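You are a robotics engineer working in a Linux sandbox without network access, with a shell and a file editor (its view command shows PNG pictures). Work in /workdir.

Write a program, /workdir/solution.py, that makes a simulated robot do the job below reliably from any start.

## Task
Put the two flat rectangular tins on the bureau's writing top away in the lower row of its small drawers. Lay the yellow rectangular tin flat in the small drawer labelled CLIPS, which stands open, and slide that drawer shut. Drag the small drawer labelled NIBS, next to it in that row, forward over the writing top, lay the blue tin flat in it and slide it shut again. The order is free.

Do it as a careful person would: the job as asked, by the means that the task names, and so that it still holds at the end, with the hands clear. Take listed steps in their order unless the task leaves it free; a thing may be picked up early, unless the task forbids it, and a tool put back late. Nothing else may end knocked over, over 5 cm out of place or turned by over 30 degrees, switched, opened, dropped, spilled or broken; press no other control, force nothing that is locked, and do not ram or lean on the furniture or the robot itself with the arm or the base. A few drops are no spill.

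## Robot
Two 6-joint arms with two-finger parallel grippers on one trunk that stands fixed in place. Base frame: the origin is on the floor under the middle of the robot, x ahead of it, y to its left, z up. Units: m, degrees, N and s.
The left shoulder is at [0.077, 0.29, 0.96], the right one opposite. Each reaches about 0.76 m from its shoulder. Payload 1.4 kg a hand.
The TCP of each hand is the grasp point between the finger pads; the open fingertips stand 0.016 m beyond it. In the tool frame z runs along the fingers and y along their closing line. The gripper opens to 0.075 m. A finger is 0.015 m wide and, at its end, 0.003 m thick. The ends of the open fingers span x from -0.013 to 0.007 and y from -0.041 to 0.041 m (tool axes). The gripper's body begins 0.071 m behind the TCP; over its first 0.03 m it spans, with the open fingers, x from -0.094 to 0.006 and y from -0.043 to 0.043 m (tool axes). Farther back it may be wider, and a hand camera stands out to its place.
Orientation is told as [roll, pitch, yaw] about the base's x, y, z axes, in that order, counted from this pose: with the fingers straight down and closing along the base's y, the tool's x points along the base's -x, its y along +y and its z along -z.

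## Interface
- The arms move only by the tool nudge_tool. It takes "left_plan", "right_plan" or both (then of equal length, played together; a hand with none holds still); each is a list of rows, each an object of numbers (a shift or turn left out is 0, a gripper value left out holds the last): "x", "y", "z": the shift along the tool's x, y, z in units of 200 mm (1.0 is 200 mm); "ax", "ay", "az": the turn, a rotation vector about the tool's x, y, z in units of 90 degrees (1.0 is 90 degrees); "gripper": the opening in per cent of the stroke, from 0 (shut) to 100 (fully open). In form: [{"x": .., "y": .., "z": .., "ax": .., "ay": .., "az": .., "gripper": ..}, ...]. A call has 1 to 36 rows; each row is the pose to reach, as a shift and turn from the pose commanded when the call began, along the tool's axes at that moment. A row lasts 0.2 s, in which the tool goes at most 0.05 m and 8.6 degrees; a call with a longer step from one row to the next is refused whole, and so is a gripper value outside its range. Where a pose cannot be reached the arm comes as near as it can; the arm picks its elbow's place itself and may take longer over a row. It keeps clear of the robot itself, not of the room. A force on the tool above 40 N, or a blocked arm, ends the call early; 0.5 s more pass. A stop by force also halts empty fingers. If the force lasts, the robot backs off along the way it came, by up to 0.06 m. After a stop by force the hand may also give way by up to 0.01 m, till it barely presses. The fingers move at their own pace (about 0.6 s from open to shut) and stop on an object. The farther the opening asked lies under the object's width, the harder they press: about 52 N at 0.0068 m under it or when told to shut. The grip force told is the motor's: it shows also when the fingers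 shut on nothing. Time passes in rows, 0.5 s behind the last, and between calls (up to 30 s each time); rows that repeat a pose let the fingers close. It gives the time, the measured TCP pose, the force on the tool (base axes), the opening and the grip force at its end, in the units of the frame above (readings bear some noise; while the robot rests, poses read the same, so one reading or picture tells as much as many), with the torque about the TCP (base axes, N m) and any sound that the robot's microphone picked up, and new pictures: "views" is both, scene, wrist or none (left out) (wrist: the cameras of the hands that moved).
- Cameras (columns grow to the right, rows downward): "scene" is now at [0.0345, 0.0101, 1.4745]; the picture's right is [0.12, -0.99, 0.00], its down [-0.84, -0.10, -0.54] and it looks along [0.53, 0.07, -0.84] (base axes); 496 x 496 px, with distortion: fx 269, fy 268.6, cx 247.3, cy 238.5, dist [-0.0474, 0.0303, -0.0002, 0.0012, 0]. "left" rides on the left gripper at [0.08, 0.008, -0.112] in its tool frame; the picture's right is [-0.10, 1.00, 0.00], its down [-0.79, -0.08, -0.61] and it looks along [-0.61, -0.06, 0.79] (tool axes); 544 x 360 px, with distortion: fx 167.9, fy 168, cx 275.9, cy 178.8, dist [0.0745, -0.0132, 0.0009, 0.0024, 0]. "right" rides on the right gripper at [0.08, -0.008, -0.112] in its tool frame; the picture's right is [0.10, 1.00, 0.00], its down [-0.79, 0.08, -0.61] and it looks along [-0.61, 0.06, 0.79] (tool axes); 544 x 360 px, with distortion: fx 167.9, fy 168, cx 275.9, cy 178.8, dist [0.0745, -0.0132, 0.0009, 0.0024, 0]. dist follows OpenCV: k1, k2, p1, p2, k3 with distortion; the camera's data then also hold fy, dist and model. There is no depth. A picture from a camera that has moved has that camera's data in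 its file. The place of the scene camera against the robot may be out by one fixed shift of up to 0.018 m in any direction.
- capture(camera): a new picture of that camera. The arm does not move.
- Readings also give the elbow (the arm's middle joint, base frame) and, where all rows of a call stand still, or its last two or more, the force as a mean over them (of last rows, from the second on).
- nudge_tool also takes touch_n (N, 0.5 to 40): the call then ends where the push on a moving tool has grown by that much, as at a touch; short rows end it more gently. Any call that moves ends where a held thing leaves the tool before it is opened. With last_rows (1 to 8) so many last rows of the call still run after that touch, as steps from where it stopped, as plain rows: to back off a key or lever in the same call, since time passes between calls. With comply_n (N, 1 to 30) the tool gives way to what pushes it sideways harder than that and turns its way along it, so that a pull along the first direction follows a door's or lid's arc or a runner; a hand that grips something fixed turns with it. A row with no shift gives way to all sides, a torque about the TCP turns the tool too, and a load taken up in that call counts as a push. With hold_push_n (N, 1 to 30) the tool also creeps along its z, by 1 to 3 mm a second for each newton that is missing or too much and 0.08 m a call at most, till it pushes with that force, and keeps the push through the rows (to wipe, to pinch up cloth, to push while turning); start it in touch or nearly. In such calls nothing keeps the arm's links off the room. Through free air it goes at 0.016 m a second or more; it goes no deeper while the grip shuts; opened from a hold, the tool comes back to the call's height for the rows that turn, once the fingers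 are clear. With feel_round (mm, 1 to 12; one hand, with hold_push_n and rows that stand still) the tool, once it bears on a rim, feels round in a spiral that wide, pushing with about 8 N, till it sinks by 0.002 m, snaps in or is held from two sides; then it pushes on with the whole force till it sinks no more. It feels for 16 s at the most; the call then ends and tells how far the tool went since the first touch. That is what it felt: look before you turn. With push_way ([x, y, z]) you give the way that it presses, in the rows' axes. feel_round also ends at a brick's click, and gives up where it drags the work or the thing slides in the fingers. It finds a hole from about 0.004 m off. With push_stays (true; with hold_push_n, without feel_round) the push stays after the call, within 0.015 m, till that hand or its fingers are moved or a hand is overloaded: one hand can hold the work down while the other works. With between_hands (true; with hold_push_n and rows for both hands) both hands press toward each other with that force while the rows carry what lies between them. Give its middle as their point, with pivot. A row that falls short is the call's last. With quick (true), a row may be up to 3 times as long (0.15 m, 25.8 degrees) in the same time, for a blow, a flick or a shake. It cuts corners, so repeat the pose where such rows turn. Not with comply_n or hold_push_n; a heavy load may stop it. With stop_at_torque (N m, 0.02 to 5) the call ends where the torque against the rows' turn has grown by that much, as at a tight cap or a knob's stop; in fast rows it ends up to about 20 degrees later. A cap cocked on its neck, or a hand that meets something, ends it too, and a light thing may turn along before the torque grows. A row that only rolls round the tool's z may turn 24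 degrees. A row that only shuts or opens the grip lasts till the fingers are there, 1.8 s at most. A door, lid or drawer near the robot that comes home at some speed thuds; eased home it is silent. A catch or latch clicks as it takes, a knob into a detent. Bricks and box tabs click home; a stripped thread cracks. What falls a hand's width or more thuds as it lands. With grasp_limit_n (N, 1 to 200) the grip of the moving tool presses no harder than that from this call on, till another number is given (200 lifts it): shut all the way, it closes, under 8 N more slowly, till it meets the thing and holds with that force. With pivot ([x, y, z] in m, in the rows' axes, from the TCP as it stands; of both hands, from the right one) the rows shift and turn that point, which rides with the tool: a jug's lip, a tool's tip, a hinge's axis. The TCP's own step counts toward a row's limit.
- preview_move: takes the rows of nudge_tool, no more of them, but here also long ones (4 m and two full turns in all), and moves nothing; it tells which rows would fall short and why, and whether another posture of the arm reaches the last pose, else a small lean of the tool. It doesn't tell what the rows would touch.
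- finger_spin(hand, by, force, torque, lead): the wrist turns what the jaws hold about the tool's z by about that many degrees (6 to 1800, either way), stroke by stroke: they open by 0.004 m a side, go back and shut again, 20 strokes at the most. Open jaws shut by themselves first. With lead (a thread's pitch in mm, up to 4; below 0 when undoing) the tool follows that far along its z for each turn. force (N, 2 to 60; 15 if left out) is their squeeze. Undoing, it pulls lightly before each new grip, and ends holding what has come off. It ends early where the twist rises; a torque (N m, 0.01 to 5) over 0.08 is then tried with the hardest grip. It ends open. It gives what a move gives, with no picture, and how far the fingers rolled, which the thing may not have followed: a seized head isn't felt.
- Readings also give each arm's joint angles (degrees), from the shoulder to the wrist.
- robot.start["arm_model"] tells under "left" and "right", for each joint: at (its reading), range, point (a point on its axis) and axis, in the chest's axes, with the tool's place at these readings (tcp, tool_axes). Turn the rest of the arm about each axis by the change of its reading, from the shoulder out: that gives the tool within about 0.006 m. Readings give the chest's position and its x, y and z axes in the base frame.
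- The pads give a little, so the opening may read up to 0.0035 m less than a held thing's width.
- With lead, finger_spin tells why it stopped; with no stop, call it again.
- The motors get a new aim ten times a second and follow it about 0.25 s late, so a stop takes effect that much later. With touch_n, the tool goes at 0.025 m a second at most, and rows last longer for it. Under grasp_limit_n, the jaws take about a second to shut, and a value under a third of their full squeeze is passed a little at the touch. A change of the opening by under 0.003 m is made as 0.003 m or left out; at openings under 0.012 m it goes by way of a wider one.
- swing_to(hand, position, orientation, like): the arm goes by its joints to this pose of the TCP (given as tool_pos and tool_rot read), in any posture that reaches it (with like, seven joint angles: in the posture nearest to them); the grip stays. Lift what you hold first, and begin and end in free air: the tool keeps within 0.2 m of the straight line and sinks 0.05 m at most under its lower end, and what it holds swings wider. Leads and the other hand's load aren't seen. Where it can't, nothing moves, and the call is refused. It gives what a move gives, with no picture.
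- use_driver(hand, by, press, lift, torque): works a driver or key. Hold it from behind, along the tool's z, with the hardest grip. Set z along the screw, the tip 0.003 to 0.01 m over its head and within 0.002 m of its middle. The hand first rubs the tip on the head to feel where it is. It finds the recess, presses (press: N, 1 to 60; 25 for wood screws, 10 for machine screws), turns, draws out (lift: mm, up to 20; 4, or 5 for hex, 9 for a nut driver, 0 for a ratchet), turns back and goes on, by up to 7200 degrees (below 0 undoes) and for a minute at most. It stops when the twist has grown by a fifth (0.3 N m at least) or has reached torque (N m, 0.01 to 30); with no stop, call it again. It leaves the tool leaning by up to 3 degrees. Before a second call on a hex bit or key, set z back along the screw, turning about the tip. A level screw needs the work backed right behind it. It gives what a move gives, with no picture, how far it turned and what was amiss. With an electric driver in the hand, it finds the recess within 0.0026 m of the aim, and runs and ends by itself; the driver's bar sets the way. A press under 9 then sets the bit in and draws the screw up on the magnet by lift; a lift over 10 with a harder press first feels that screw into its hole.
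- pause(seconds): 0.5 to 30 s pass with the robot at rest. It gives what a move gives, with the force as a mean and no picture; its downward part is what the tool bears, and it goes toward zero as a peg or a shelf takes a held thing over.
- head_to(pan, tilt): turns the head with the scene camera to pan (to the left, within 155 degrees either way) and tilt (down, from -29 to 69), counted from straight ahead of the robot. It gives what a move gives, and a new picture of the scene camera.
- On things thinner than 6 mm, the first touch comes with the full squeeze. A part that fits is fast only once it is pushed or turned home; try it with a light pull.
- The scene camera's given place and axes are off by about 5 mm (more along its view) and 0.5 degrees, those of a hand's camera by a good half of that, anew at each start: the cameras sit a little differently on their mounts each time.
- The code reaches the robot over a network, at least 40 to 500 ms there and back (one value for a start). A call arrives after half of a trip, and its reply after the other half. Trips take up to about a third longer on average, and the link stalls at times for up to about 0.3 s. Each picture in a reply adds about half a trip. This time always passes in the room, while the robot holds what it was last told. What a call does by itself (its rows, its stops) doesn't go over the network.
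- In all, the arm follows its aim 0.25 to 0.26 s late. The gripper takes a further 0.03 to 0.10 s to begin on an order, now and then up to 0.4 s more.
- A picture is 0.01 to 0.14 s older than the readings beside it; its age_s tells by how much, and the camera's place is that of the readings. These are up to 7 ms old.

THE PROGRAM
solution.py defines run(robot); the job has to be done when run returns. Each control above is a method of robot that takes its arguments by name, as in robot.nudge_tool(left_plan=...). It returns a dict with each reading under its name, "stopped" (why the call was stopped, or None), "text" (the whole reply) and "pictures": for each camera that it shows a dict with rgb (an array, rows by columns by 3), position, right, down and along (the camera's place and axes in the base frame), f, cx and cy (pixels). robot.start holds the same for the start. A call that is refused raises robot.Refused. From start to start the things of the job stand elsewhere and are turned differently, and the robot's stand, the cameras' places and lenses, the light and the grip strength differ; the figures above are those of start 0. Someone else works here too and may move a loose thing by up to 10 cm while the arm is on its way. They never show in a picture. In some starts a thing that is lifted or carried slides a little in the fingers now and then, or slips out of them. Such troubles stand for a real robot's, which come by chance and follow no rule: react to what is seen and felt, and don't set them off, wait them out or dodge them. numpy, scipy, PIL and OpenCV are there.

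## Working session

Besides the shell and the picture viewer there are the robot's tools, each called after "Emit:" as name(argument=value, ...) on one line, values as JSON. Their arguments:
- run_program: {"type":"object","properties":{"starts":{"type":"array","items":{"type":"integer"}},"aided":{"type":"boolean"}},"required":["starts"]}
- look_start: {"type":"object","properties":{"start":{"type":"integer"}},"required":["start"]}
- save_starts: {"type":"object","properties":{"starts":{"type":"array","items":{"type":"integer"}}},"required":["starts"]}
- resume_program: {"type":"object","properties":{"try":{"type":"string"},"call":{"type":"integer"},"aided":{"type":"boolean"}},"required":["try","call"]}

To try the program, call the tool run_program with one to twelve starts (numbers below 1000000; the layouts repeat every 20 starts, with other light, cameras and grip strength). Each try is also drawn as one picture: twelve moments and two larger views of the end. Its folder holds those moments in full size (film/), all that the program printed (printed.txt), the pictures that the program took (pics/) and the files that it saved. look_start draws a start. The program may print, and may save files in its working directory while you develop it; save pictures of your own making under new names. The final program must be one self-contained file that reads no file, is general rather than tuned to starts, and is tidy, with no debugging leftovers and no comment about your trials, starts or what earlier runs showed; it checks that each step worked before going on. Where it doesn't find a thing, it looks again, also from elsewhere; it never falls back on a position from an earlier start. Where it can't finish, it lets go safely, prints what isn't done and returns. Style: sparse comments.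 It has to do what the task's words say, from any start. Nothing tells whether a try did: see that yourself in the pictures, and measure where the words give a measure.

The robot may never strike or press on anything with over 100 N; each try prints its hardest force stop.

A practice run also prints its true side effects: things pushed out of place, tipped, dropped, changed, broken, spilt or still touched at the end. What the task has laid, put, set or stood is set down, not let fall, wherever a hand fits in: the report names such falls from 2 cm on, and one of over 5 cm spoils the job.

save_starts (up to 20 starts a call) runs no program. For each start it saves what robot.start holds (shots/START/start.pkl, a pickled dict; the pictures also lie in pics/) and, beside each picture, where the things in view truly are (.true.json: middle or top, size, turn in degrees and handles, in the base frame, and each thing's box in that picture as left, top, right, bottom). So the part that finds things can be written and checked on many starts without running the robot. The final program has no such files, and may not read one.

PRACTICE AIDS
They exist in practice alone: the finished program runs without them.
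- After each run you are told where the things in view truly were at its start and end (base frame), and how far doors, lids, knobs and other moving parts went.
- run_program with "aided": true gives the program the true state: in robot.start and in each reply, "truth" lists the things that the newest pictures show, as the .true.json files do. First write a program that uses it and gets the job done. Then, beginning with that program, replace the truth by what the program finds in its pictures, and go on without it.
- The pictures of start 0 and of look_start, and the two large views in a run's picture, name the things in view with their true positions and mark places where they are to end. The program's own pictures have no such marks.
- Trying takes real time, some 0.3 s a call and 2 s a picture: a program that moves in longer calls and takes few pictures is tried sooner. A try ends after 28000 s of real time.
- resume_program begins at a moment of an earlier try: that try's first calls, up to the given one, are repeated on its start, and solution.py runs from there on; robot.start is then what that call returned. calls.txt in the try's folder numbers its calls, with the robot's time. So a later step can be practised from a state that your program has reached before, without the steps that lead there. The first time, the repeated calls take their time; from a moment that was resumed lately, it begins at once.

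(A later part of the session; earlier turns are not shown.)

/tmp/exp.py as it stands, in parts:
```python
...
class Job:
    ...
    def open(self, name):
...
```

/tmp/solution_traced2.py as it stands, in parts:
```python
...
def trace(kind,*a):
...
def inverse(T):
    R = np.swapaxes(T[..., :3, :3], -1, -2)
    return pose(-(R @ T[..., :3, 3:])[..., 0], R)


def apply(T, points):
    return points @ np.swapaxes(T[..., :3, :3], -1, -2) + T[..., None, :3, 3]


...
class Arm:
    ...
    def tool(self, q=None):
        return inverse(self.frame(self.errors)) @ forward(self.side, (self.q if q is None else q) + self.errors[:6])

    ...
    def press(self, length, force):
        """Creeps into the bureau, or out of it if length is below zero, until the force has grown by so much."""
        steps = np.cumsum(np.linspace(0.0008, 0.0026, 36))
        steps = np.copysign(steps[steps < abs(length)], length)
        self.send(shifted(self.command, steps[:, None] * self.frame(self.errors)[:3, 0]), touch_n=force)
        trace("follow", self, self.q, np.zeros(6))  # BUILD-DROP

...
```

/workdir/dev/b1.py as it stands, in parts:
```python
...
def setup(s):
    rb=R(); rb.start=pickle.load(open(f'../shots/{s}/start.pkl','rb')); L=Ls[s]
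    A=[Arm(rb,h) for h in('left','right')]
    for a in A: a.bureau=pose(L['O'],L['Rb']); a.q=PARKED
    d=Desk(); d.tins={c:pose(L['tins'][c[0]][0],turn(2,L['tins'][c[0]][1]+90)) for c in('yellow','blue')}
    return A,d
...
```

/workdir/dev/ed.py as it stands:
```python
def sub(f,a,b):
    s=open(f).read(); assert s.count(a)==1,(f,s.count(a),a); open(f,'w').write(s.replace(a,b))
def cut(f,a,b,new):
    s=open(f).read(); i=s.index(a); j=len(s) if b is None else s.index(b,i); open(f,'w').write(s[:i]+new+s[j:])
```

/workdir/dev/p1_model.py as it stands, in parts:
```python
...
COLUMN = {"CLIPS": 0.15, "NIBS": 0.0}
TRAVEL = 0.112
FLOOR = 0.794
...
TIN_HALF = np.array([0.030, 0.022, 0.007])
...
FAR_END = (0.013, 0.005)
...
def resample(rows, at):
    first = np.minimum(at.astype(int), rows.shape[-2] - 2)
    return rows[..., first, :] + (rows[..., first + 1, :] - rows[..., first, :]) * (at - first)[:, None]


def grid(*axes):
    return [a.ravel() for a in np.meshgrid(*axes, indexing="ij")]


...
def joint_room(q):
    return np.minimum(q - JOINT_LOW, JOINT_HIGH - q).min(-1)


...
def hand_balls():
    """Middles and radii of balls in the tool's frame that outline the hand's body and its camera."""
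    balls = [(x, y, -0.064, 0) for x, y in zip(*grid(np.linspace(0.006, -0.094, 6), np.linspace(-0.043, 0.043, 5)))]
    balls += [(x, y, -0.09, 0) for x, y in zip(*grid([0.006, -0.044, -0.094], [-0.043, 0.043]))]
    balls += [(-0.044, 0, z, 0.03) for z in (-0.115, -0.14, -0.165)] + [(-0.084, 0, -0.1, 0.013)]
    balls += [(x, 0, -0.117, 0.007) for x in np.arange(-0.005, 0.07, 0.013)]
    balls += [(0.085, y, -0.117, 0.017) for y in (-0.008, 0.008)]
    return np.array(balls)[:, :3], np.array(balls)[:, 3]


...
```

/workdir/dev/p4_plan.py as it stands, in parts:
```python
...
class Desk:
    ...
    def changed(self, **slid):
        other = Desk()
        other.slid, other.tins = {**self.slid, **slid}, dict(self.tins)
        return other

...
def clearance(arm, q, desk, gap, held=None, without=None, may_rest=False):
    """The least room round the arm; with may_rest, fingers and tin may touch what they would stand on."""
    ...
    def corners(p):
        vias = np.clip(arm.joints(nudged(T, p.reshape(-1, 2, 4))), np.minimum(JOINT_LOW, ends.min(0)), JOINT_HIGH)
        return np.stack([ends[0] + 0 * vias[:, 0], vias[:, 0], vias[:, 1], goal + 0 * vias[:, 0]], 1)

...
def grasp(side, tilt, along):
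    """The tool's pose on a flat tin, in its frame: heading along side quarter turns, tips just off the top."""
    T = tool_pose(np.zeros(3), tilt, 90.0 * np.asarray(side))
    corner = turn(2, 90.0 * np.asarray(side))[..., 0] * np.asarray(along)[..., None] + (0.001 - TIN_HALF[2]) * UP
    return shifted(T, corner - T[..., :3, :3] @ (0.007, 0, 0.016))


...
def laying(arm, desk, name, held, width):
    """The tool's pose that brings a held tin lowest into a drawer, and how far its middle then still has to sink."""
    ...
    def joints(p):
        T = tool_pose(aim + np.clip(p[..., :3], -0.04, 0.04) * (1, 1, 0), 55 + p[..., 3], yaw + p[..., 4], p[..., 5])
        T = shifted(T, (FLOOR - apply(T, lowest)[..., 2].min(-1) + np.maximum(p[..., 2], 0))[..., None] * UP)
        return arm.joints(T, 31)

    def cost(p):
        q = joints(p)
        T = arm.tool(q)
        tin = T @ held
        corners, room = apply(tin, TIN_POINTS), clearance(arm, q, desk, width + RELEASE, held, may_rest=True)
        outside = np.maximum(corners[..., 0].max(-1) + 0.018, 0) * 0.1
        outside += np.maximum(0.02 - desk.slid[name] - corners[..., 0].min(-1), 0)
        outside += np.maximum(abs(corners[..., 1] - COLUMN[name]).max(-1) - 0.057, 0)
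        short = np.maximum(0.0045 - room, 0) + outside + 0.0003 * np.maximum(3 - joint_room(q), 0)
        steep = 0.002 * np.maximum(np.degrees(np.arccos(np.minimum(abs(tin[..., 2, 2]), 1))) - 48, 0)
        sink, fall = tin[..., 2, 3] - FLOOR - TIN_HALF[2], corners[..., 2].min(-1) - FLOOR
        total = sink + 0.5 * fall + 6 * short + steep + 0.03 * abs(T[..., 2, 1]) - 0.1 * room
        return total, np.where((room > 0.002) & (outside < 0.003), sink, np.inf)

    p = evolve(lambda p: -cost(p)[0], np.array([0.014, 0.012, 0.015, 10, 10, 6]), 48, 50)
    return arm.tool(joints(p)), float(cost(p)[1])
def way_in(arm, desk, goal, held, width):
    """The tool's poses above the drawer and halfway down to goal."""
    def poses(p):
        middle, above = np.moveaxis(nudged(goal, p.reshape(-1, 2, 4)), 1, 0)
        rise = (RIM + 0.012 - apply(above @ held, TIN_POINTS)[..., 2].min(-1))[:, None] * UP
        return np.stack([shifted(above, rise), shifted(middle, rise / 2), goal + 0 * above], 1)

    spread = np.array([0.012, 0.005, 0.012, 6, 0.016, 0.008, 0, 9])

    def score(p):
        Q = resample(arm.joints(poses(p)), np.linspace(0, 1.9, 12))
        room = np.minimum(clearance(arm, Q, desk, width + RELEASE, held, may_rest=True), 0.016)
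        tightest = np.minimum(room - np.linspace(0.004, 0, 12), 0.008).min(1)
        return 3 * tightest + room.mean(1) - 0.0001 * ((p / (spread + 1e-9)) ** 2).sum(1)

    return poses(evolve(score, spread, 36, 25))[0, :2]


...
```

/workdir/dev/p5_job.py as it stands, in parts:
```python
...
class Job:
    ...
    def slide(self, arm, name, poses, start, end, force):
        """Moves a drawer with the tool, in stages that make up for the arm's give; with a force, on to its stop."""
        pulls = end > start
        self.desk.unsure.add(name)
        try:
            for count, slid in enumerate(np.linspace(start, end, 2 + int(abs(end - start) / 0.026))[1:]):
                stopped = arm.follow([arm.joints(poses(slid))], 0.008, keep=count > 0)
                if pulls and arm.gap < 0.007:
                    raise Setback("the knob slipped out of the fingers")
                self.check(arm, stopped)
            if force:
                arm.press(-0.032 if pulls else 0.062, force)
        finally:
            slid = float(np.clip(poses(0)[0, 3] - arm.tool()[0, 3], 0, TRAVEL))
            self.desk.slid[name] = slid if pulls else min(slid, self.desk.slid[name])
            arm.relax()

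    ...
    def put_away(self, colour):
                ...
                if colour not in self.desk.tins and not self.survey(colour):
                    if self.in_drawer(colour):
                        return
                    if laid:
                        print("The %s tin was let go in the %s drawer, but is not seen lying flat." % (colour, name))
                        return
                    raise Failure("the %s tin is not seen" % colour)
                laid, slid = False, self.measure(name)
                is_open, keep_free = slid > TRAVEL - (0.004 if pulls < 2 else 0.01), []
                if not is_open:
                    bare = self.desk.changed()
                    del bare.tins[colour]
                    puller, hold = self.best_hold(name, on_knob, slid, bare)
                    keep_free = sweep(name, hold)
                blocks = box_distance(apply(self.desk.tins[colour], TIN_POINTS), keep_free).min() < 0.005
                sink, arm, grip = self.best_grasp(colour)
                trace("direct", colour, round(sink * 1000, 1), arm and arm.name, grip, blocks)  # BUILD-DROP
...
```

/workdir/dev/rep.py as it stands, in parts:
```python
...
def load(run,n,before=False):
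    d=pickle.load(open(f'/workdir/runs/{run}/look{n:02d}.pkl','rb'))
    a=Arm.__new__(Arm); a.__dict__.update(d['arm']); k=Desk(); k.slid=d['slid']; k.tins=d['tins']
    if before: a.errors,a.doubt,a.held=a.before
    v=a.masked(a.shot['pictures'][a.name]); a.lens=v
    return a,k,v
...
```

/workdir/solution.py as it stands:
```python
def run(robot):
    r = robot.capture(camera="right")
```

View /tmp/m.png

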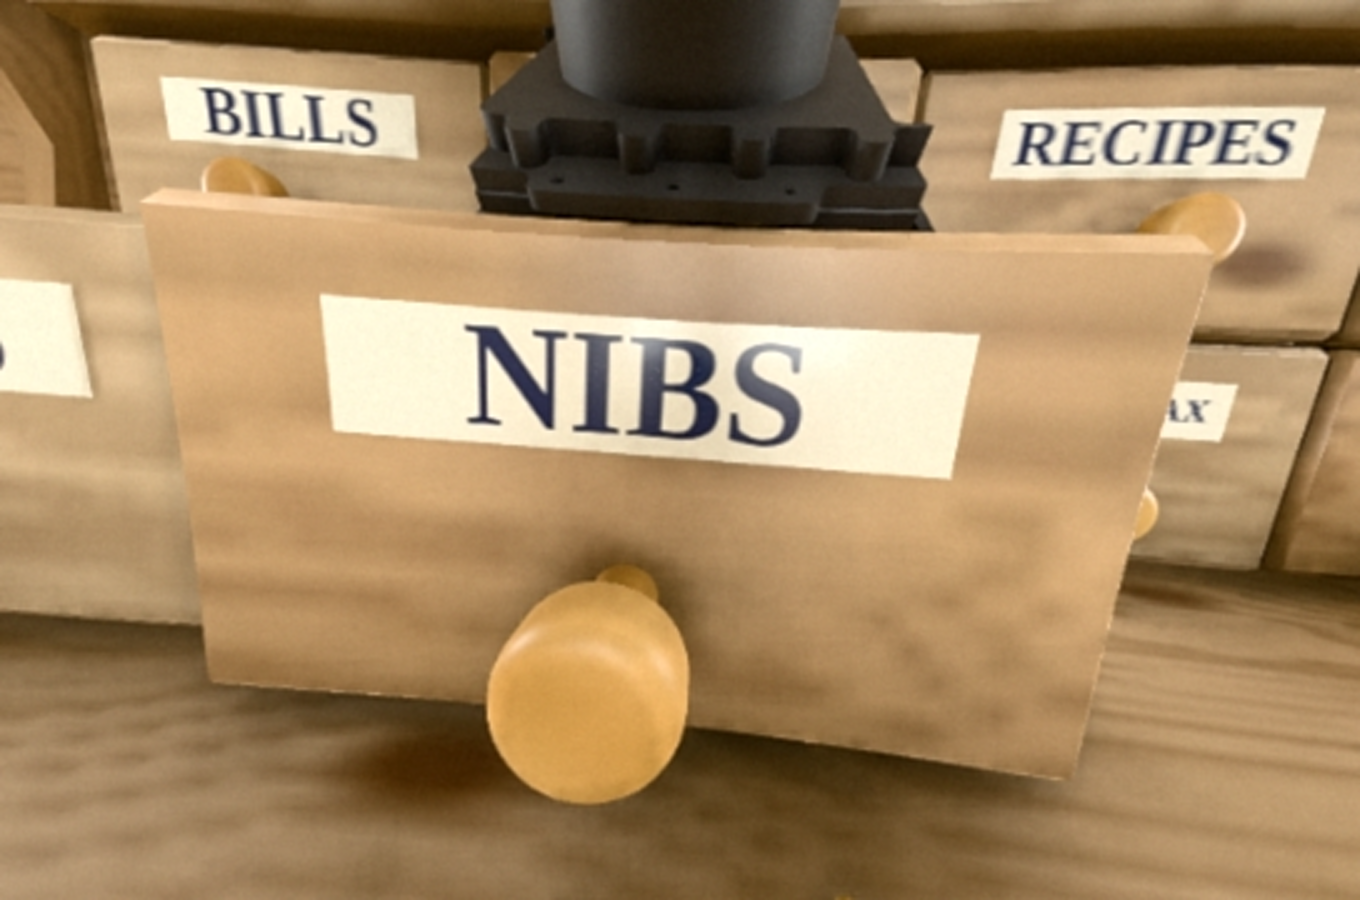

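```bash
cd /workdir/dev; cat > t3.py <<'E'
from rep import *
import glob,re,os
rows=[]
for f in sorted(glob.glob('/workdir/runs/0[23]*/trace.txt')):
    run=f.split('/')[-2]; n=0; last=None
    for l in open(f):
        m=re.match(r'  look (\d+)',l)
        if m: n=int(m.group(1))
        m=re.match(r'  [lr] t\d+ at \[(.*?)\].* q \[(.*?)\]',l)
        if m: last=[np.array(g.split(),float) for g in m.groups()]
        if l.startswith('release'):
            d=pickle.load(open(f'/workdir/runs/{run}/look{n:02d}.pkl','rb')); a=Arm.__new__(Arm); a.__dict__.update(d['arm'])
            T=a.tool(last[1]); T[:3,3]=last[0]/1000; y=0.15*(T[1,3]>.075)
            k=apply(inverse(T),np.array([[-.02,y,.891]]))[0]*1000
            rows.append((k[2],k[0],k[1],np.degrees(np.arccos(-T[2,2])),run,y))
rows.sort()
for r in rows[:28]: print('z %.0f x %.0f y %.0f tilt %.0f'%r[:4],*r[4:])
print(len(rows))
E
python3 t3.py
```

```text
z -47 x -66 y -2 tilt 42 021_start29 0.15
z -47 x -65 y 6 tilt 43 023_start79 0.0
z -46 x -66 y -1 tilt 43 030_start106 0.15
z -46 x -64 y -1 tilt 42 030_start105 0.0
z -46 x -66 y -1 tilt 42 022_start61 0.0
z -46 x -60 y 0 tilt 46 034_start114 0.0
z -46 x -65 y 4 tilt 42 022_start41 0.15
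z -46 x -65 y 3 tilt 42 025_start106 0.15
z -45 x -65 y -8 tilt 43 020_start5 0.0
z -45 x -63 y -6 tilt 43 030_start88 0.0
z -45 x -66 y -1 tilt 42 030_start61 0.0
z -45 x -65 y -5 tilt 42 020_start1 0.0
z -45 x -65 y 2 tilt 43 020_start6 0.15
z -45 x -62 y -5 tilt 42 034_start111 0.15
z -45 x -64 y 4 tilt 41 020_start1 0.15
z -45 x -65 y -4 tilt 43 023_start68 0.0
z -45 x -61 y -5 tilt 46 023_start88 0.0
z -44 x -66 y -1 tilt 42 021_start27 0.0
z -44 x -64 y -1 tilt 43 030_start79 0.0
z -44 x -65 y -1 tilt 42 023_start67 0.0
z -44 x -62 y -7 tilt 41 020_start6 0.0
z -44 x -63 y 6 tilt 42 030_start61 0.15
z -44 x -62 y -6 tilt 42 025_start106 0.0
z -44 x -64 y -8 tilt 44 022_start59 0.0
z -43 x -65 y -4 tilt 42 022_start41 0.0
z -43 x -64 y 2 tilt 43 023_start59 0.0
z -43 x -63 y 8 tilt 46 030_start102 0.0
z -43 x -64 y 8 tilt 45 025_start102 0.0
111
```

```bash
cd /workdir/dev; cat > t4.py <<'E'
from b1 import *
import p4_plan,inspect
src=inspect.getsource(p4_plan.laying)
def variant(*pairs):
    s=src
    for a,b in pairs: assert a in s,a; s=s.replace(a,b)
    g=dict(vars(p4_plan)); exec(s,g); return g['laying']
V=[variant()]+[variant(('0.0045 - room','%g - room'%m),('room > 0.002','room > -1')) for m in (.006,.008,.01)]
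for s,name,k in ((19,'NIBS',1),(6,'CLIPS',1),(5,'CLIPS',0),(2,'NIBS',1),(2,'CLIPS',1),(0,'NIBS',1),(0,'CLIPS',0)):
    A,d=setup(s); d.tins={}; dd=d if name=='CLIPS' else d.changed(CLIPS=0,NIBS=TRAVEL); a=A[k]
    for phi in (15,30,40):
        held=inverse(grasp(0,phi,FAR_END[0])); o='%d %s phi %d: '%(s,name,phi)
        for f in V:
            T,sink=f(a,dd,name,held,.044); q=a.joints(T)
            kn=apply(inverse(T),np.array([[-.02,COLUMN[name],.891]]))[0]*1000
            o+=' | sink %4.1f room %3.1f tilt %2.0f knobz %3.0f'%(sink*1000,1000*clearance(a,q,dd,.054,held,may_rest=True),np.degrees(np.arccos(-T[2,2])),kn[2])
        print(o)
E
python3 t4.py
```

```text
19 NIBS phi 15:  | sink 11.0 room 4.5 tilt 38 knobz -32 | sink 11.5 room 6.0 tilt 39 knobz -31 | sink 13.0 room 8.0 tilt 42 knobz -30 | sink 13.3 room 8.2 tilt 43 knobz -29
19 NIBS phi 30:  | sink  5.5 room 4.5 tilt 41 knobz -41 | sink  7.3 room 6.0 tilt 44 knobz -39 | sink  9.2 room 8.0 tilt 49 knobz -37 | sink 10.6 room 9.8 tilt 52 knobz -36
19 NIBS phi 40:  | sink  1.1 room 4.5 tilt 42 knobz -46 | sink  2.6 room 6.0 tilt 45 knobz -44 | sink  3.0 room 6.4 tilt 46 knobz -44 | sink  3.0 room 6.4 tilt 46 knobz -44
6 CLIPS phi 15:  | sink 11.0 room 4.5 tilt 38 knobz -32 | sink 11.5 room 6.0 tilt 39 knobz -31 | sink 13.0 room 8.0 tilt 42 knobz -30 | sink 13.3 room 8.2 tilt 43 knobz -29
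6 CLIPS phi 30:  | sink  5.5 room 4.5 tilt 41 knobz -41 | sink  7.3 room 6.0 tilt 44 knobz -39 | sink  9.2 room 8.0 tilt 49 knobz -37 | sink 10.6 room 9.8 tilt 52 knobz -36
6 CLIPS phi 40:  | sink  1.1 room 4.5 tilt 42 knobz -46 | sink  2.6 room 6.0 tilt 45 knobz -44 | sink  3.0 room 6.4 tilt 46 knobz -44 | sink  3.0 room 6.4 tilt 46 knobz -44
5 CLIPS phi 15:  | sink 12.2 room 4.5 tilt 45 knobz -26 | sink 14.8 room 6.0 tilt 47 knobz -23 | sink 14.7 room 6.0 tilt 47 knobz -24 | sink 28.1 room 10.0 tilt 55 knobz  -8
5 CLIPS phi 30:  | sink  7.2 room 4.5 tilt 51 knobz -35 | sink  7.9 room 6.0 tilt 52 knobz -35 | sink  9.9 room 8.0 tilt 53 knobz -35 | sink 11.1 room 8.8 tilt 53 knobz -35
5 CLIPS phi 40:  | sink  6.6 room 4.5 tilt 51 knobz -37 | sink  9.1 room 6.0 tilt 52 knobz -36 | sink 12.4 room 8.0 tilt 53 knobz -35 | sink 15.0 room 9.7 tilt 53 knobz -34
2 NIBS phi 15:  | sink 11.7 room 4.5 tilt 44 knobz -26 | sink 13.5 room 6.0 tilt 46 knobz -27 | sink 14.3 room 6.6 tilt 46 knobz -26 | sink 28.0 room 10.0 tilt 54 knobz  -7
2 NIBS phi 30:  | sink  5.2 room 4.5 tilt 47 knobz -38 | sink  5.8 room 6.0 tilt 47 knobz -39 | sink  6.3 room 7.7 tilt 48 knobz -39 | sink 10.6 room 9.8 tilt 52 knobz -36
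2 NIBS phi 40:  | sink  1.8 room 4.5 tilt 47 knobz -43 | sink  3.6 room 5.7 tilt 47 knobz -42 | sink  6.6 room 7.6 tilt 48 knobz -41 | sink  6.6 room 7.6 tilt 48 knobz -41
2 CLIPS phi 15:  | sink 17.8 room 4.5 tilt 52 knobz -17 | sink 19.9 room 6.0 tilt 53 knobz -15 | sink 24.5 room 8.0 tilt 54 knobz -11 | sink 27.9 room 10.0 tilt 54 knobz  -7
2 CLIPS phi 30:  | sink 11.8 room 4.5 tilt 57 knobz -29 | sink 14.4 room 6.1 tilt 58 knobz -28 | sink 28.2 room 8.1 tilt 52 knobz -10 | sink 31.7 room 10.0 tilt 54 knobz  -7
2 CLIPS phi 40:  | sink 15.1 room 4.5 tilt 58 knobz -28 | sink 26.3 room 6.0 tilt 52 knobz -15 | sink 30.5 room 8.0 tilt 52 knobz -10 | sink 34.3 room 10.0 tilt 54 knobz  -7
0 NIBS phi 15:  | sink 23.0 room 4.5 tilt 56 knobz  -7 | sink 24.8 room 6.0 tilt 56 knobz  -7 | sink 28.2 room 8.0 tilt 57 knobz  -5 | sink 30.9 room 10.0 tilt 57 knobz  -3
0 NIBS phi 30:  | sink 26.8 room 4.5 tilt 56 knobz  -7 | sink 29.8 room 6.0 tilt 57 knobz  -5 | sink 32.4 room 8.0 tilt 57 knobz  -4 | sink 34.7 room 10.0 tilt 57 knobz  -3
0 NIBS phi 40:  | sink 30.6 room 4.5 tilt 56 knobz  -5 | sink 32.5 room 6.0 tilt 57 knobz  -4 | sink 34.9 room 8.0 tilt 57 knobz  -4 | sink 37.4 room 10.0 tilt 55 knobz  -1
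0 CLIPS phi 15:  | sink 21.2 room 4.6 tilt 55 knobz -11 | sink 22.6 room 6.0 tilt 56 knobz -11 | sink 25.7 room 8.0 tilt 55 knobz  -8 | sink 28.5 room 10.0 tilt 55 knobz  -7
0 CLIPS phi 30:  | sink 24.7 room 4.5 tilt 53 knobz -10 | sink 27.3 room 6.0 tilt 54 knobz  -9 | sink 30.0 room 8.0 tilt 54 knobz  -7 | sink 32.5 room 10.0 tilt 55 knobz  -6
0 CLIPS phi 40:  | sink 27.6 room 4.5 tilt 53 knobz -10 | sink 30.1 room 6.0 tilt 54 knobz  -8 | sink 32.7 room 8.0 tilt 54 knobz  -7 | sink 35.1 room 10.1 tilt 55 knobz  -6
```

```bash
cd /workdir; grep -l "force on the tool\b.*above\|above 40\|too high\|over 40" runs/02[0-2]*/trace.txt; grep -h "STOP" runs/02[0-3]*/trace.txt | sed 's/row [0-9]*/row/; s/(.*hand)//' | cut -c1-100 | sort | uniq -c; for f in runs/02[12]*/trace.txt; do if grep "STOP" $f | grep -qv "changed by as much\|held thing"; then echo == $f; grep -v "fit \[\|fix " $f | cut -c1-165 | grep -B9 -A4 "STOP" | grep -B9 -A4 -P "STOP(?!.*(changed by|held thing))" | head -24; fi; done
```

```text
    127   STOP stopped in row : the force on the tool changed by as much as was asked; the commanded pose no
      1   STOP stopped in row : the force on the tool passed its limit at 40 N (the readings are from after 
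      7   STOP stopped in row : the held thing left the tool; the commanded pose is now the measured one
== runs/022_start59/trace.txt
  r t127 at [-130.8  144.1  818.5] err [0.1 1.2 1.8] q [  6.  66.  51.  34. 140.  96.] dq [-0.  -0.3  0.3 -0.6 -0.1 -0.5] 000000 F [-3.5, 0.1, 0.7] gap 0.0422
  look 17 at [-133.6  144.2  818.8]
  r t129 at [-115.5  150.6  810.3] err [-0.2  0.9  4.2] q [  4.  68.  49.  32. 140.  93.] dq [ 0.  -0.3 -0.3  0.3  0.2  0.1] -+---- F [-5.2, 0.1, 0.4] gap 0.0422
  r t130 at [-115.   152.9  809.7] err [0.4 3.2 3.6] q [  4.  68.  49.  30. 140.  93.] dq [-0.  -0.2 -0.  -0.9  0.2 -0. ] 000000 F [0.6, 1.2, 1.1] gap 0.0422
  r t132 at [-114.9  149.1  803.5] err [ 0.4 -0.6 -2.5] q [  4.  69.  49.  32. 139.  93.] dq [-0.1  0.3 -0.2  0.3 -0.4 -0. ] 000000 F [-8.8, -1.0, 2.3] gap 0.0422
  r t133 at [-115.3  148.6  804. ] err [ 0.  -1.1 -2.1] q [  4.  69.  49.  32. 139.  93.] dq [-0.1  0.2 -0.2  0.5 -0.4 -0.1] 000000 F [-8.8, -2.0, 0.1] gap 0.0422
  knob 0.0215
  r t136 at [-119.4  150.7  805. ] err [10.6  1.  -1. ] q [  4.  70.  48.  33. 140.  94.] dq [-1.  -0.1  0.9 -1.9  0.1 -1.5] ++-+++ F [-9.2, -5.2, -0.1] gap 0.0215
  r t144 at [-145.3  159.1  805.9] err [0. 0. 0.] q [  8.  79.  29.  47. 145. 104.] dq [0. 0. 0. 0. 0. 0.] 000000 F [-2.0, -13.3, -3.8] gap 0.0211
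  STOP stopped in row 9 (right hand): the force on the tool passed its limit at 40 N (the readings are from after the stop); the commanded pose is now the me
  resync
  synced [-3.6 -1.6 -6. ]
  r t149 at [-161.7  130.   791.2] err [  8.7 -16.7 -25.6] q [ 10.  81.  27.  58. 148. 111.] dq [-0.1  0.2  5.3 -0.3  1.9  1.2] ++-+++ F [-9.3, -1.8, -1.1] gap 0.042
  look 18 at [-162.   131.8  793.1]
```

```bash
cd /workdir/dev; mkdir -p bak7; cp p[1-5]*.py bak7/; python3 - <<'E'
from ed import *
f='p5_job.py'
sub(f,'arm.press(-0.032 if pulls else 0.062, force)','arm.press(-0.025 - 0.0015 * force if pulls else 0.062, force)')
sub(f,'slid > TRAVEL - (0.004 if pulls < 2 else 0.01), []','slid > TRAVEL - 0.004 * max(pulls, 1), []')
f='p4_plan.py'
sub(f,'''        short = np.maximum(0.0045 - room, 0) + outside + 0.0003 * np.maximum(3 - joint_room(q), 0)
        steep = 0.002 * np.maximum(np.degrees(np.arccos(np.minimum(abs(tin[..., 2, 2]), 1))) - 48, 0)
        sink, fall = tin[..., 2, 3] - FLOOR - TIN_HALF[2], corners[..., 2].min(-1) - FLOOR
''','''        sink, fall = tin[..., 2, 3] - FLOOR - TIN_HALF[2], corners[..., 2].min(-1) - FLOOR
        wanted = np.interp(sink, (0.008, 0.018), (0.007, 0.0045))
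        short = np.maximum(wanted - room, 0) + outside + 0.0003 * np.maximum(3 - joint_room(q), 0)
        steep = 0.002 * np.maximum(np.degrees(np.arccos(np.minimum(abs(tin[..., 2, 2]), 1))) - 48, 0)
''')
sub(f,'spread = np.array([0.012, 0.005, 0.012, 6, 0.016, 0.008, 0, 9])','spread = np.array([0.012, 0.005, 0, 6, 0.016, 0.008, 0, 9])')
f='p1_model.py'
sub(f,'''    balls += [(x, y, -0.09, 0) for''','''    balls += [(x, y, -0.058, 0) for x, y in zip(*grid([-0.07, -0.082], np.linspace(-0.02, 0.02, 5)))]
    balls += [(x, y, -0.09, 0) for''')
E
cat > t5.py <<'E'
import sys
sys.path.insert(0,sys.argv[1]); sys.path.append('.')
import p1_model,p2_see,p3_arm,p4_plan
from b1 import *
for s,name,k in ((19,'NIBS',1),(19,'CLIPS',1),(6,'CLIPS',1),(5,'CLIPS',0),(2,'NIBS',1),(2,'CLIPS',1),(0,'NIBS',1),(0,'CLIPS',0),(12,'CLIPS',1),(8,'CLIPS',1)):
    A,d=setup(s); d.tins={}; dd=d if name=='CLIPS' else d.changed(CLIPS=0,NIBS=TRAVEL); a=A[k]; o='%2d %5s '%(s,name)
    for phi in (15,30,40):
        held=inverse(grasp(0,phi,FAR_END[0]))
        T,sink=laying(a,dd,name,held,.044); q=a.joints(T); W=way_in(a,dd,T,held,.044)
        Q=resample(a.joints(np.concatenate([W,T[None]])),np.linspace(0,2,60)); c=1000*clearance(a,Q,dd,.054,held,may_rest=True)
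        kn=apply(inverse(T),np.array([[-.02,COLUMN[name],.891]]))[0]*1000
        o+=' | sink %4.1f room %3.1f way %4.1f/%4.1f kz %3.0f zmid %.0f/%.0f'%(sink*1000,c[-1],c[:30].min(),c[30:].min(),kn[2],W[1,2,3]*1000,W[0,2,3]*1000)
    print(o)
E
python3 t5.py bak7 > /tmp/a.txt & python3 t5.py . > /tmp/b.txt; wait; cat /tmp/a.txt; echo; cat /tmp/b.txt
```

```text
19  NIBS  | sink 11.0 room 4.5 way  7.5/ 4.5 kz -32 zmid 872/923 | sink  5.5 room 4.5 way  4.1/ 3.1 kz -41 zmid 856/912 | sink  1.1 room 4.5 way  3.8/ 2.2 kz -46 zmid 862/903
19 CLIPS  | sink 18.4 room 4.5 way  5.6/ 2.8 kz -20 zmid 889/930 | sink 22.3 room 4.5 way 15.8/ 1.6 kz -19 zmid 920/922 | sink  inf room -1.7 way 15.0/-2.3 kz -36 zmid 921/915
 6 CLIPS  | sink 11.0 room 4.5 way  7.7/ 4.5 kz -32 zmid 862/925 | sink  5.5 room 4.5 way  3.9/ 2.8 kz -41 zmid 849/907 | sink  1.1 room 4.5 way  4.3/ 2.5 kz -46 zmid 862/902
 5 CLIPS  | sink 12.2 room 4.5 way  6.2/ 2.3 kz -26 zmid 864/925 | sink  7.2 room 4.5 way  7.3/ 4.5 kz -35 zmid 878/918 | sink  6.6 room 4.5 way  4.5/ 2.7 kz -37 zmid 864/908
 2  NIBS  | sink 11.7 room 4.5 way  6.1/ 4.5 kz -26 zmid 853/924 | sink  5.2 room 4.5 way  4.0/ 3.0 kz -38 zmid 855/912 | sink  1.8 room 4.5 way  4.8/ 2.5 kz -43 zmid 861/903
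 2 CLIPS  | sink 17.8 room 4.5 way  6.3/ 3.3 kz -17 zmid 858/925 | sink 11.8 room 4.5 way  4.1/ 2.2 kz -29 zmid 858/911 | sink 15.1 room 4.5 way  4.5/ 2.4 kz -28 zmid 866/907
 0  NIBS  | sink 23.0 room 4.5 way  7.3/ 4.5 kz  -7 zmid 882/926 | sink 26.8 room 4.5 way  6.7/ 4.5 kz  -7 zmid 875/922 | sink 30.6 room 4.5 way 12.0/ 4.1 kz  -5 zmid 934/913
 0 CLIPS  | sink 21.2 room 4.6 way  8.8/ 4.6 kz -11 zmid 881/925 | sink 24.7 room 4.5 way 11.6/ 4.0 kz -10 zmid 925/916 | sink 27.6 room 4.5 way 12.0/ 4.5 kz -10 zmid 935/908
12 CLIPS  | sink 29.1 room 4.5 way  8.4/ 4.5 kz   3 zmid 880/927 | sink 33.3 room 4.5 way 16.3/ 3.8 kz   5 zmid 951/917 | sink 35.8 room 4.5 way 13.3/ 3.9 kz   5 zmid 939/912
 8 CLIPS  | sink 20.4 room 4.5 way  6.1/ 0.3 kz -16 zmid 907/929 | sink 24.1 room 4.5 way -0.7/ 4.4 kz -18 zmid 860/918 | sink  inf room -3.1 way 12.3/-4.0 kz -36 zmid 922/913

19  NIBS  | sink 11.5 room 6.1 way  8.2/ 5.4 kz -31 zmid 876/923 | sink  8.2 room 6.9 way  3.9/ 4.6 kz -38 zmid 865/907 | sink  8.6 room 6.9 way  4.7/ 4.2 kz -40 zmid 862/902
19 CLIPS  | sink 18.5 room 4.5 way  6.6/ 3.5 kz -20 zmid 883/929 | sink 22.2 room 4.5 way  0.0/ 0.2 kz -19 zmid 877/917 | sink 24.5 room 4.5 way -0.8/ 1.2 kz -20 zmid 880/922
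 6 CLIPS  | sink 11.5 room 6.1 way  9.4/ 4.9 kz -31 zmid 876/923 | sink  8.3 room 6.9 way  3.7/ 0.7 kz -38 zmid 869/915 | sink  8.5 room 6.9 way  4.6/ 4.1 kz -40 zmid 864/907
 5 CLIPS  | sink 12.3 room 5.9 way 12.7/ 2.8 kz -28 zmid 878/925 | sink  8.3 room 7.0 way  4.5/ 4.1 kz -35 zmid 870/916 | sink 19.6 room 4.5 way  3.8/ 1.9 kz -24 zmid 866/901
 2  NIBS  | sink 13.1 room 5.7 way  0.8/-0.9 kz -27 zmid 879/925 | sink  6.1 room 7.0 way  5.8/ 1.9 kz -39 zmid 871/920 | sink  8.3 room 6.9 way  4.4/ 2.2 kz -39 zmid 861/902
 2 CLIPS  | sink 18.7 room 4.6 way  8.4/ 4.6 kz -16 zmid 881/924 | sink 13.6 room 5.6 way  6.6/ 4.4 kz -28 zmid 875/920 | sink 15.8 room 5.1 way  4.5/ 3.4 kz -28 zmid 867/905
 0  NIBS  | sink 23.0 room 4.5 way  7.3/ 4.5 kz  -7 zmid 884/925 | sink 27.8 room 4.5 way  5.8/ 4.5 kz  -6 zmid 882/921 | sink 30.5 room 4.5 way  4.0/ 4.5 kz  -5 zmid 876/907
 0 CLIPS  | sink 20.7 room 4.5 way  7.6/ 4.5 kz -12 zmid 883/925 | sink 25.0 room 4.5 way  5.6/ 4.5 kz -10 zmid 881/922 | sink 27.6 room 4.5 way  4.1/ 4.5 kz -10 zmid 874/908
12 CLIPS  | sink 29.3 room 4.5 way  6.6/ 4.5 kz   3 zmid 888/926 | sink 32.9 room 4.5 way  5.5/ 3.3 kz   4 zmid 884/919 | sink 35.8 room 4.5 way  4.1/ 3.8 kz   5 zmid 881/912
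 8 CLIPS  | sink 20.4 room 4.5 way  5.5/ 3.7 kz -16 zmid 884/929 | sink 24.1 room 4.5 way  2.5/ 3.0 kz -17 zmid 881/923 | sink 26.3 room 4.5 way  2.6/ 3.1 kz -18 zmid 881/922
```

```bash
cd /workdir/dev; ls; wc -l p*.py; cat build.py; cat t5.py
```

```text
__pycache__
a1.py
a10.py
a2.py
a3.py
a4.py
a5.py
a6.py
a7.py
a8.py
a9.py
b1.py
bak3
bak4
bak5
bak6
bak7
build.py
c1.py
c10.py
c2.py
c3.py
c4.py
c5.py
c6.py
c7.py
c8.py
c9.py
cams.pkl
d1.py
d2.py
e1.py
e2.py
ed.py
f1.py
f2.py
f3.py
f4.py
feat.pkl
ff.py
fl.py
g1.pkl
g1.py
g2.py
g3.py
g4.py
g5.py
g6.py
g7.py
g8.py
geo.py
h1.py
h2.py
h3.py
h4.py
i1.py
i2.py
i3.py
ins.py
j1.py
k1.py
k2.py
k2.sh
key.sh
lk.py
loc.pkl
mc.py
mont.py
mv.py
old_p2_edges.txt
p1_model.py
p2_see.py
p3_arm.py
p4_plan.py
p5_job.py
pb.py
pb2.py
pb3.py
pb4.py
rep.py
t1.py
t2.py
t3.py
t4.py
t5.py
tinset.pkl
tr.sh
tracing.py
u.py
up.py
  252 p1_model.py
  344 p2_see.py
  194 p3_arm.py
  279 p4_plan.py
  527 p5_job.py
   19 pb.py
   17 pb2.py
   13 pb3.py
   19 pb4.py
 1664 total
import sys,re
final='final' in sys.argv
out=[]
for f in ('p1_model','p2_see','p3_arm','p4_plan','p5_job'):
    for l in open(f'/workdir/dev/{f}.py'):
        if 'BUILD-DROP' in l:
            if final or l.startswith('from p'): continue
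            if l.startswith('from tracing'):
                l=open('/workdir/dev/tracing.py').read().replace('ON=[False]','ON=[True]').replace('    import p1_model as m\n','')+'\n'
        out.append(l)
s=''.join(out)
s=re.sub(r'\n{4,}','\n\n\n',s)
open('/workdir/solution.py','w').write(s)
compile(s,'s','exec'); print(len(s.split('\n')),'lines')
import sys
sys.path.insert(0,sys.argv[1]); sys.path.append('.')
import p1_model,p2_see,p3_arm,p4_plan
from b1 import *
for s,name,k in ((19,'NIBS',1),(19,'CLIPS',1),(6,'CLIPS',1),(5,'CLIPS',0),(2,'NIBS',1),(2,'CLIPS',1),(0,'NIBS',1),(0,'CLIPS',0),(12,'CLIPS',1),(8,'CLIPS',1)):
    A,d=setup(s); d.tins={}; dd=d if name=='CLIPS' else d.changed(CLIPS=0,NIBS=TRAVEL); a=A[k]; o='%2d %5s '%(s,name)
    for phi in (15,30,40):
        held=inverse(grasp(0,phi,FAR_END[0]))
        T,sink=laying(a,dd,name,held,.044); q=a.joints(T); W=way_in(a,dd,T,held,.044)
        Q=resample(a.joints(np.concatenate([W,T[None]])),np.linspace(0,2,60)); c=1000*clearance(a,Q,dd,.054,held,may_rest=True)
        kn=apply(inverse(T),np.array([[-.02,COLUMN[name],.891]]))[0]*1000
        o+=' | sink %4.1f room %3.1f way %4.1f/%4.1f kz %3.0f zmid %.0f/%.0f'%(sink*1000,c[-1],c[:30].min(),c[30:].min(),kn[2],W[1,2,3]*1000,W[0,2,3]*1000)
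    print(o)
```

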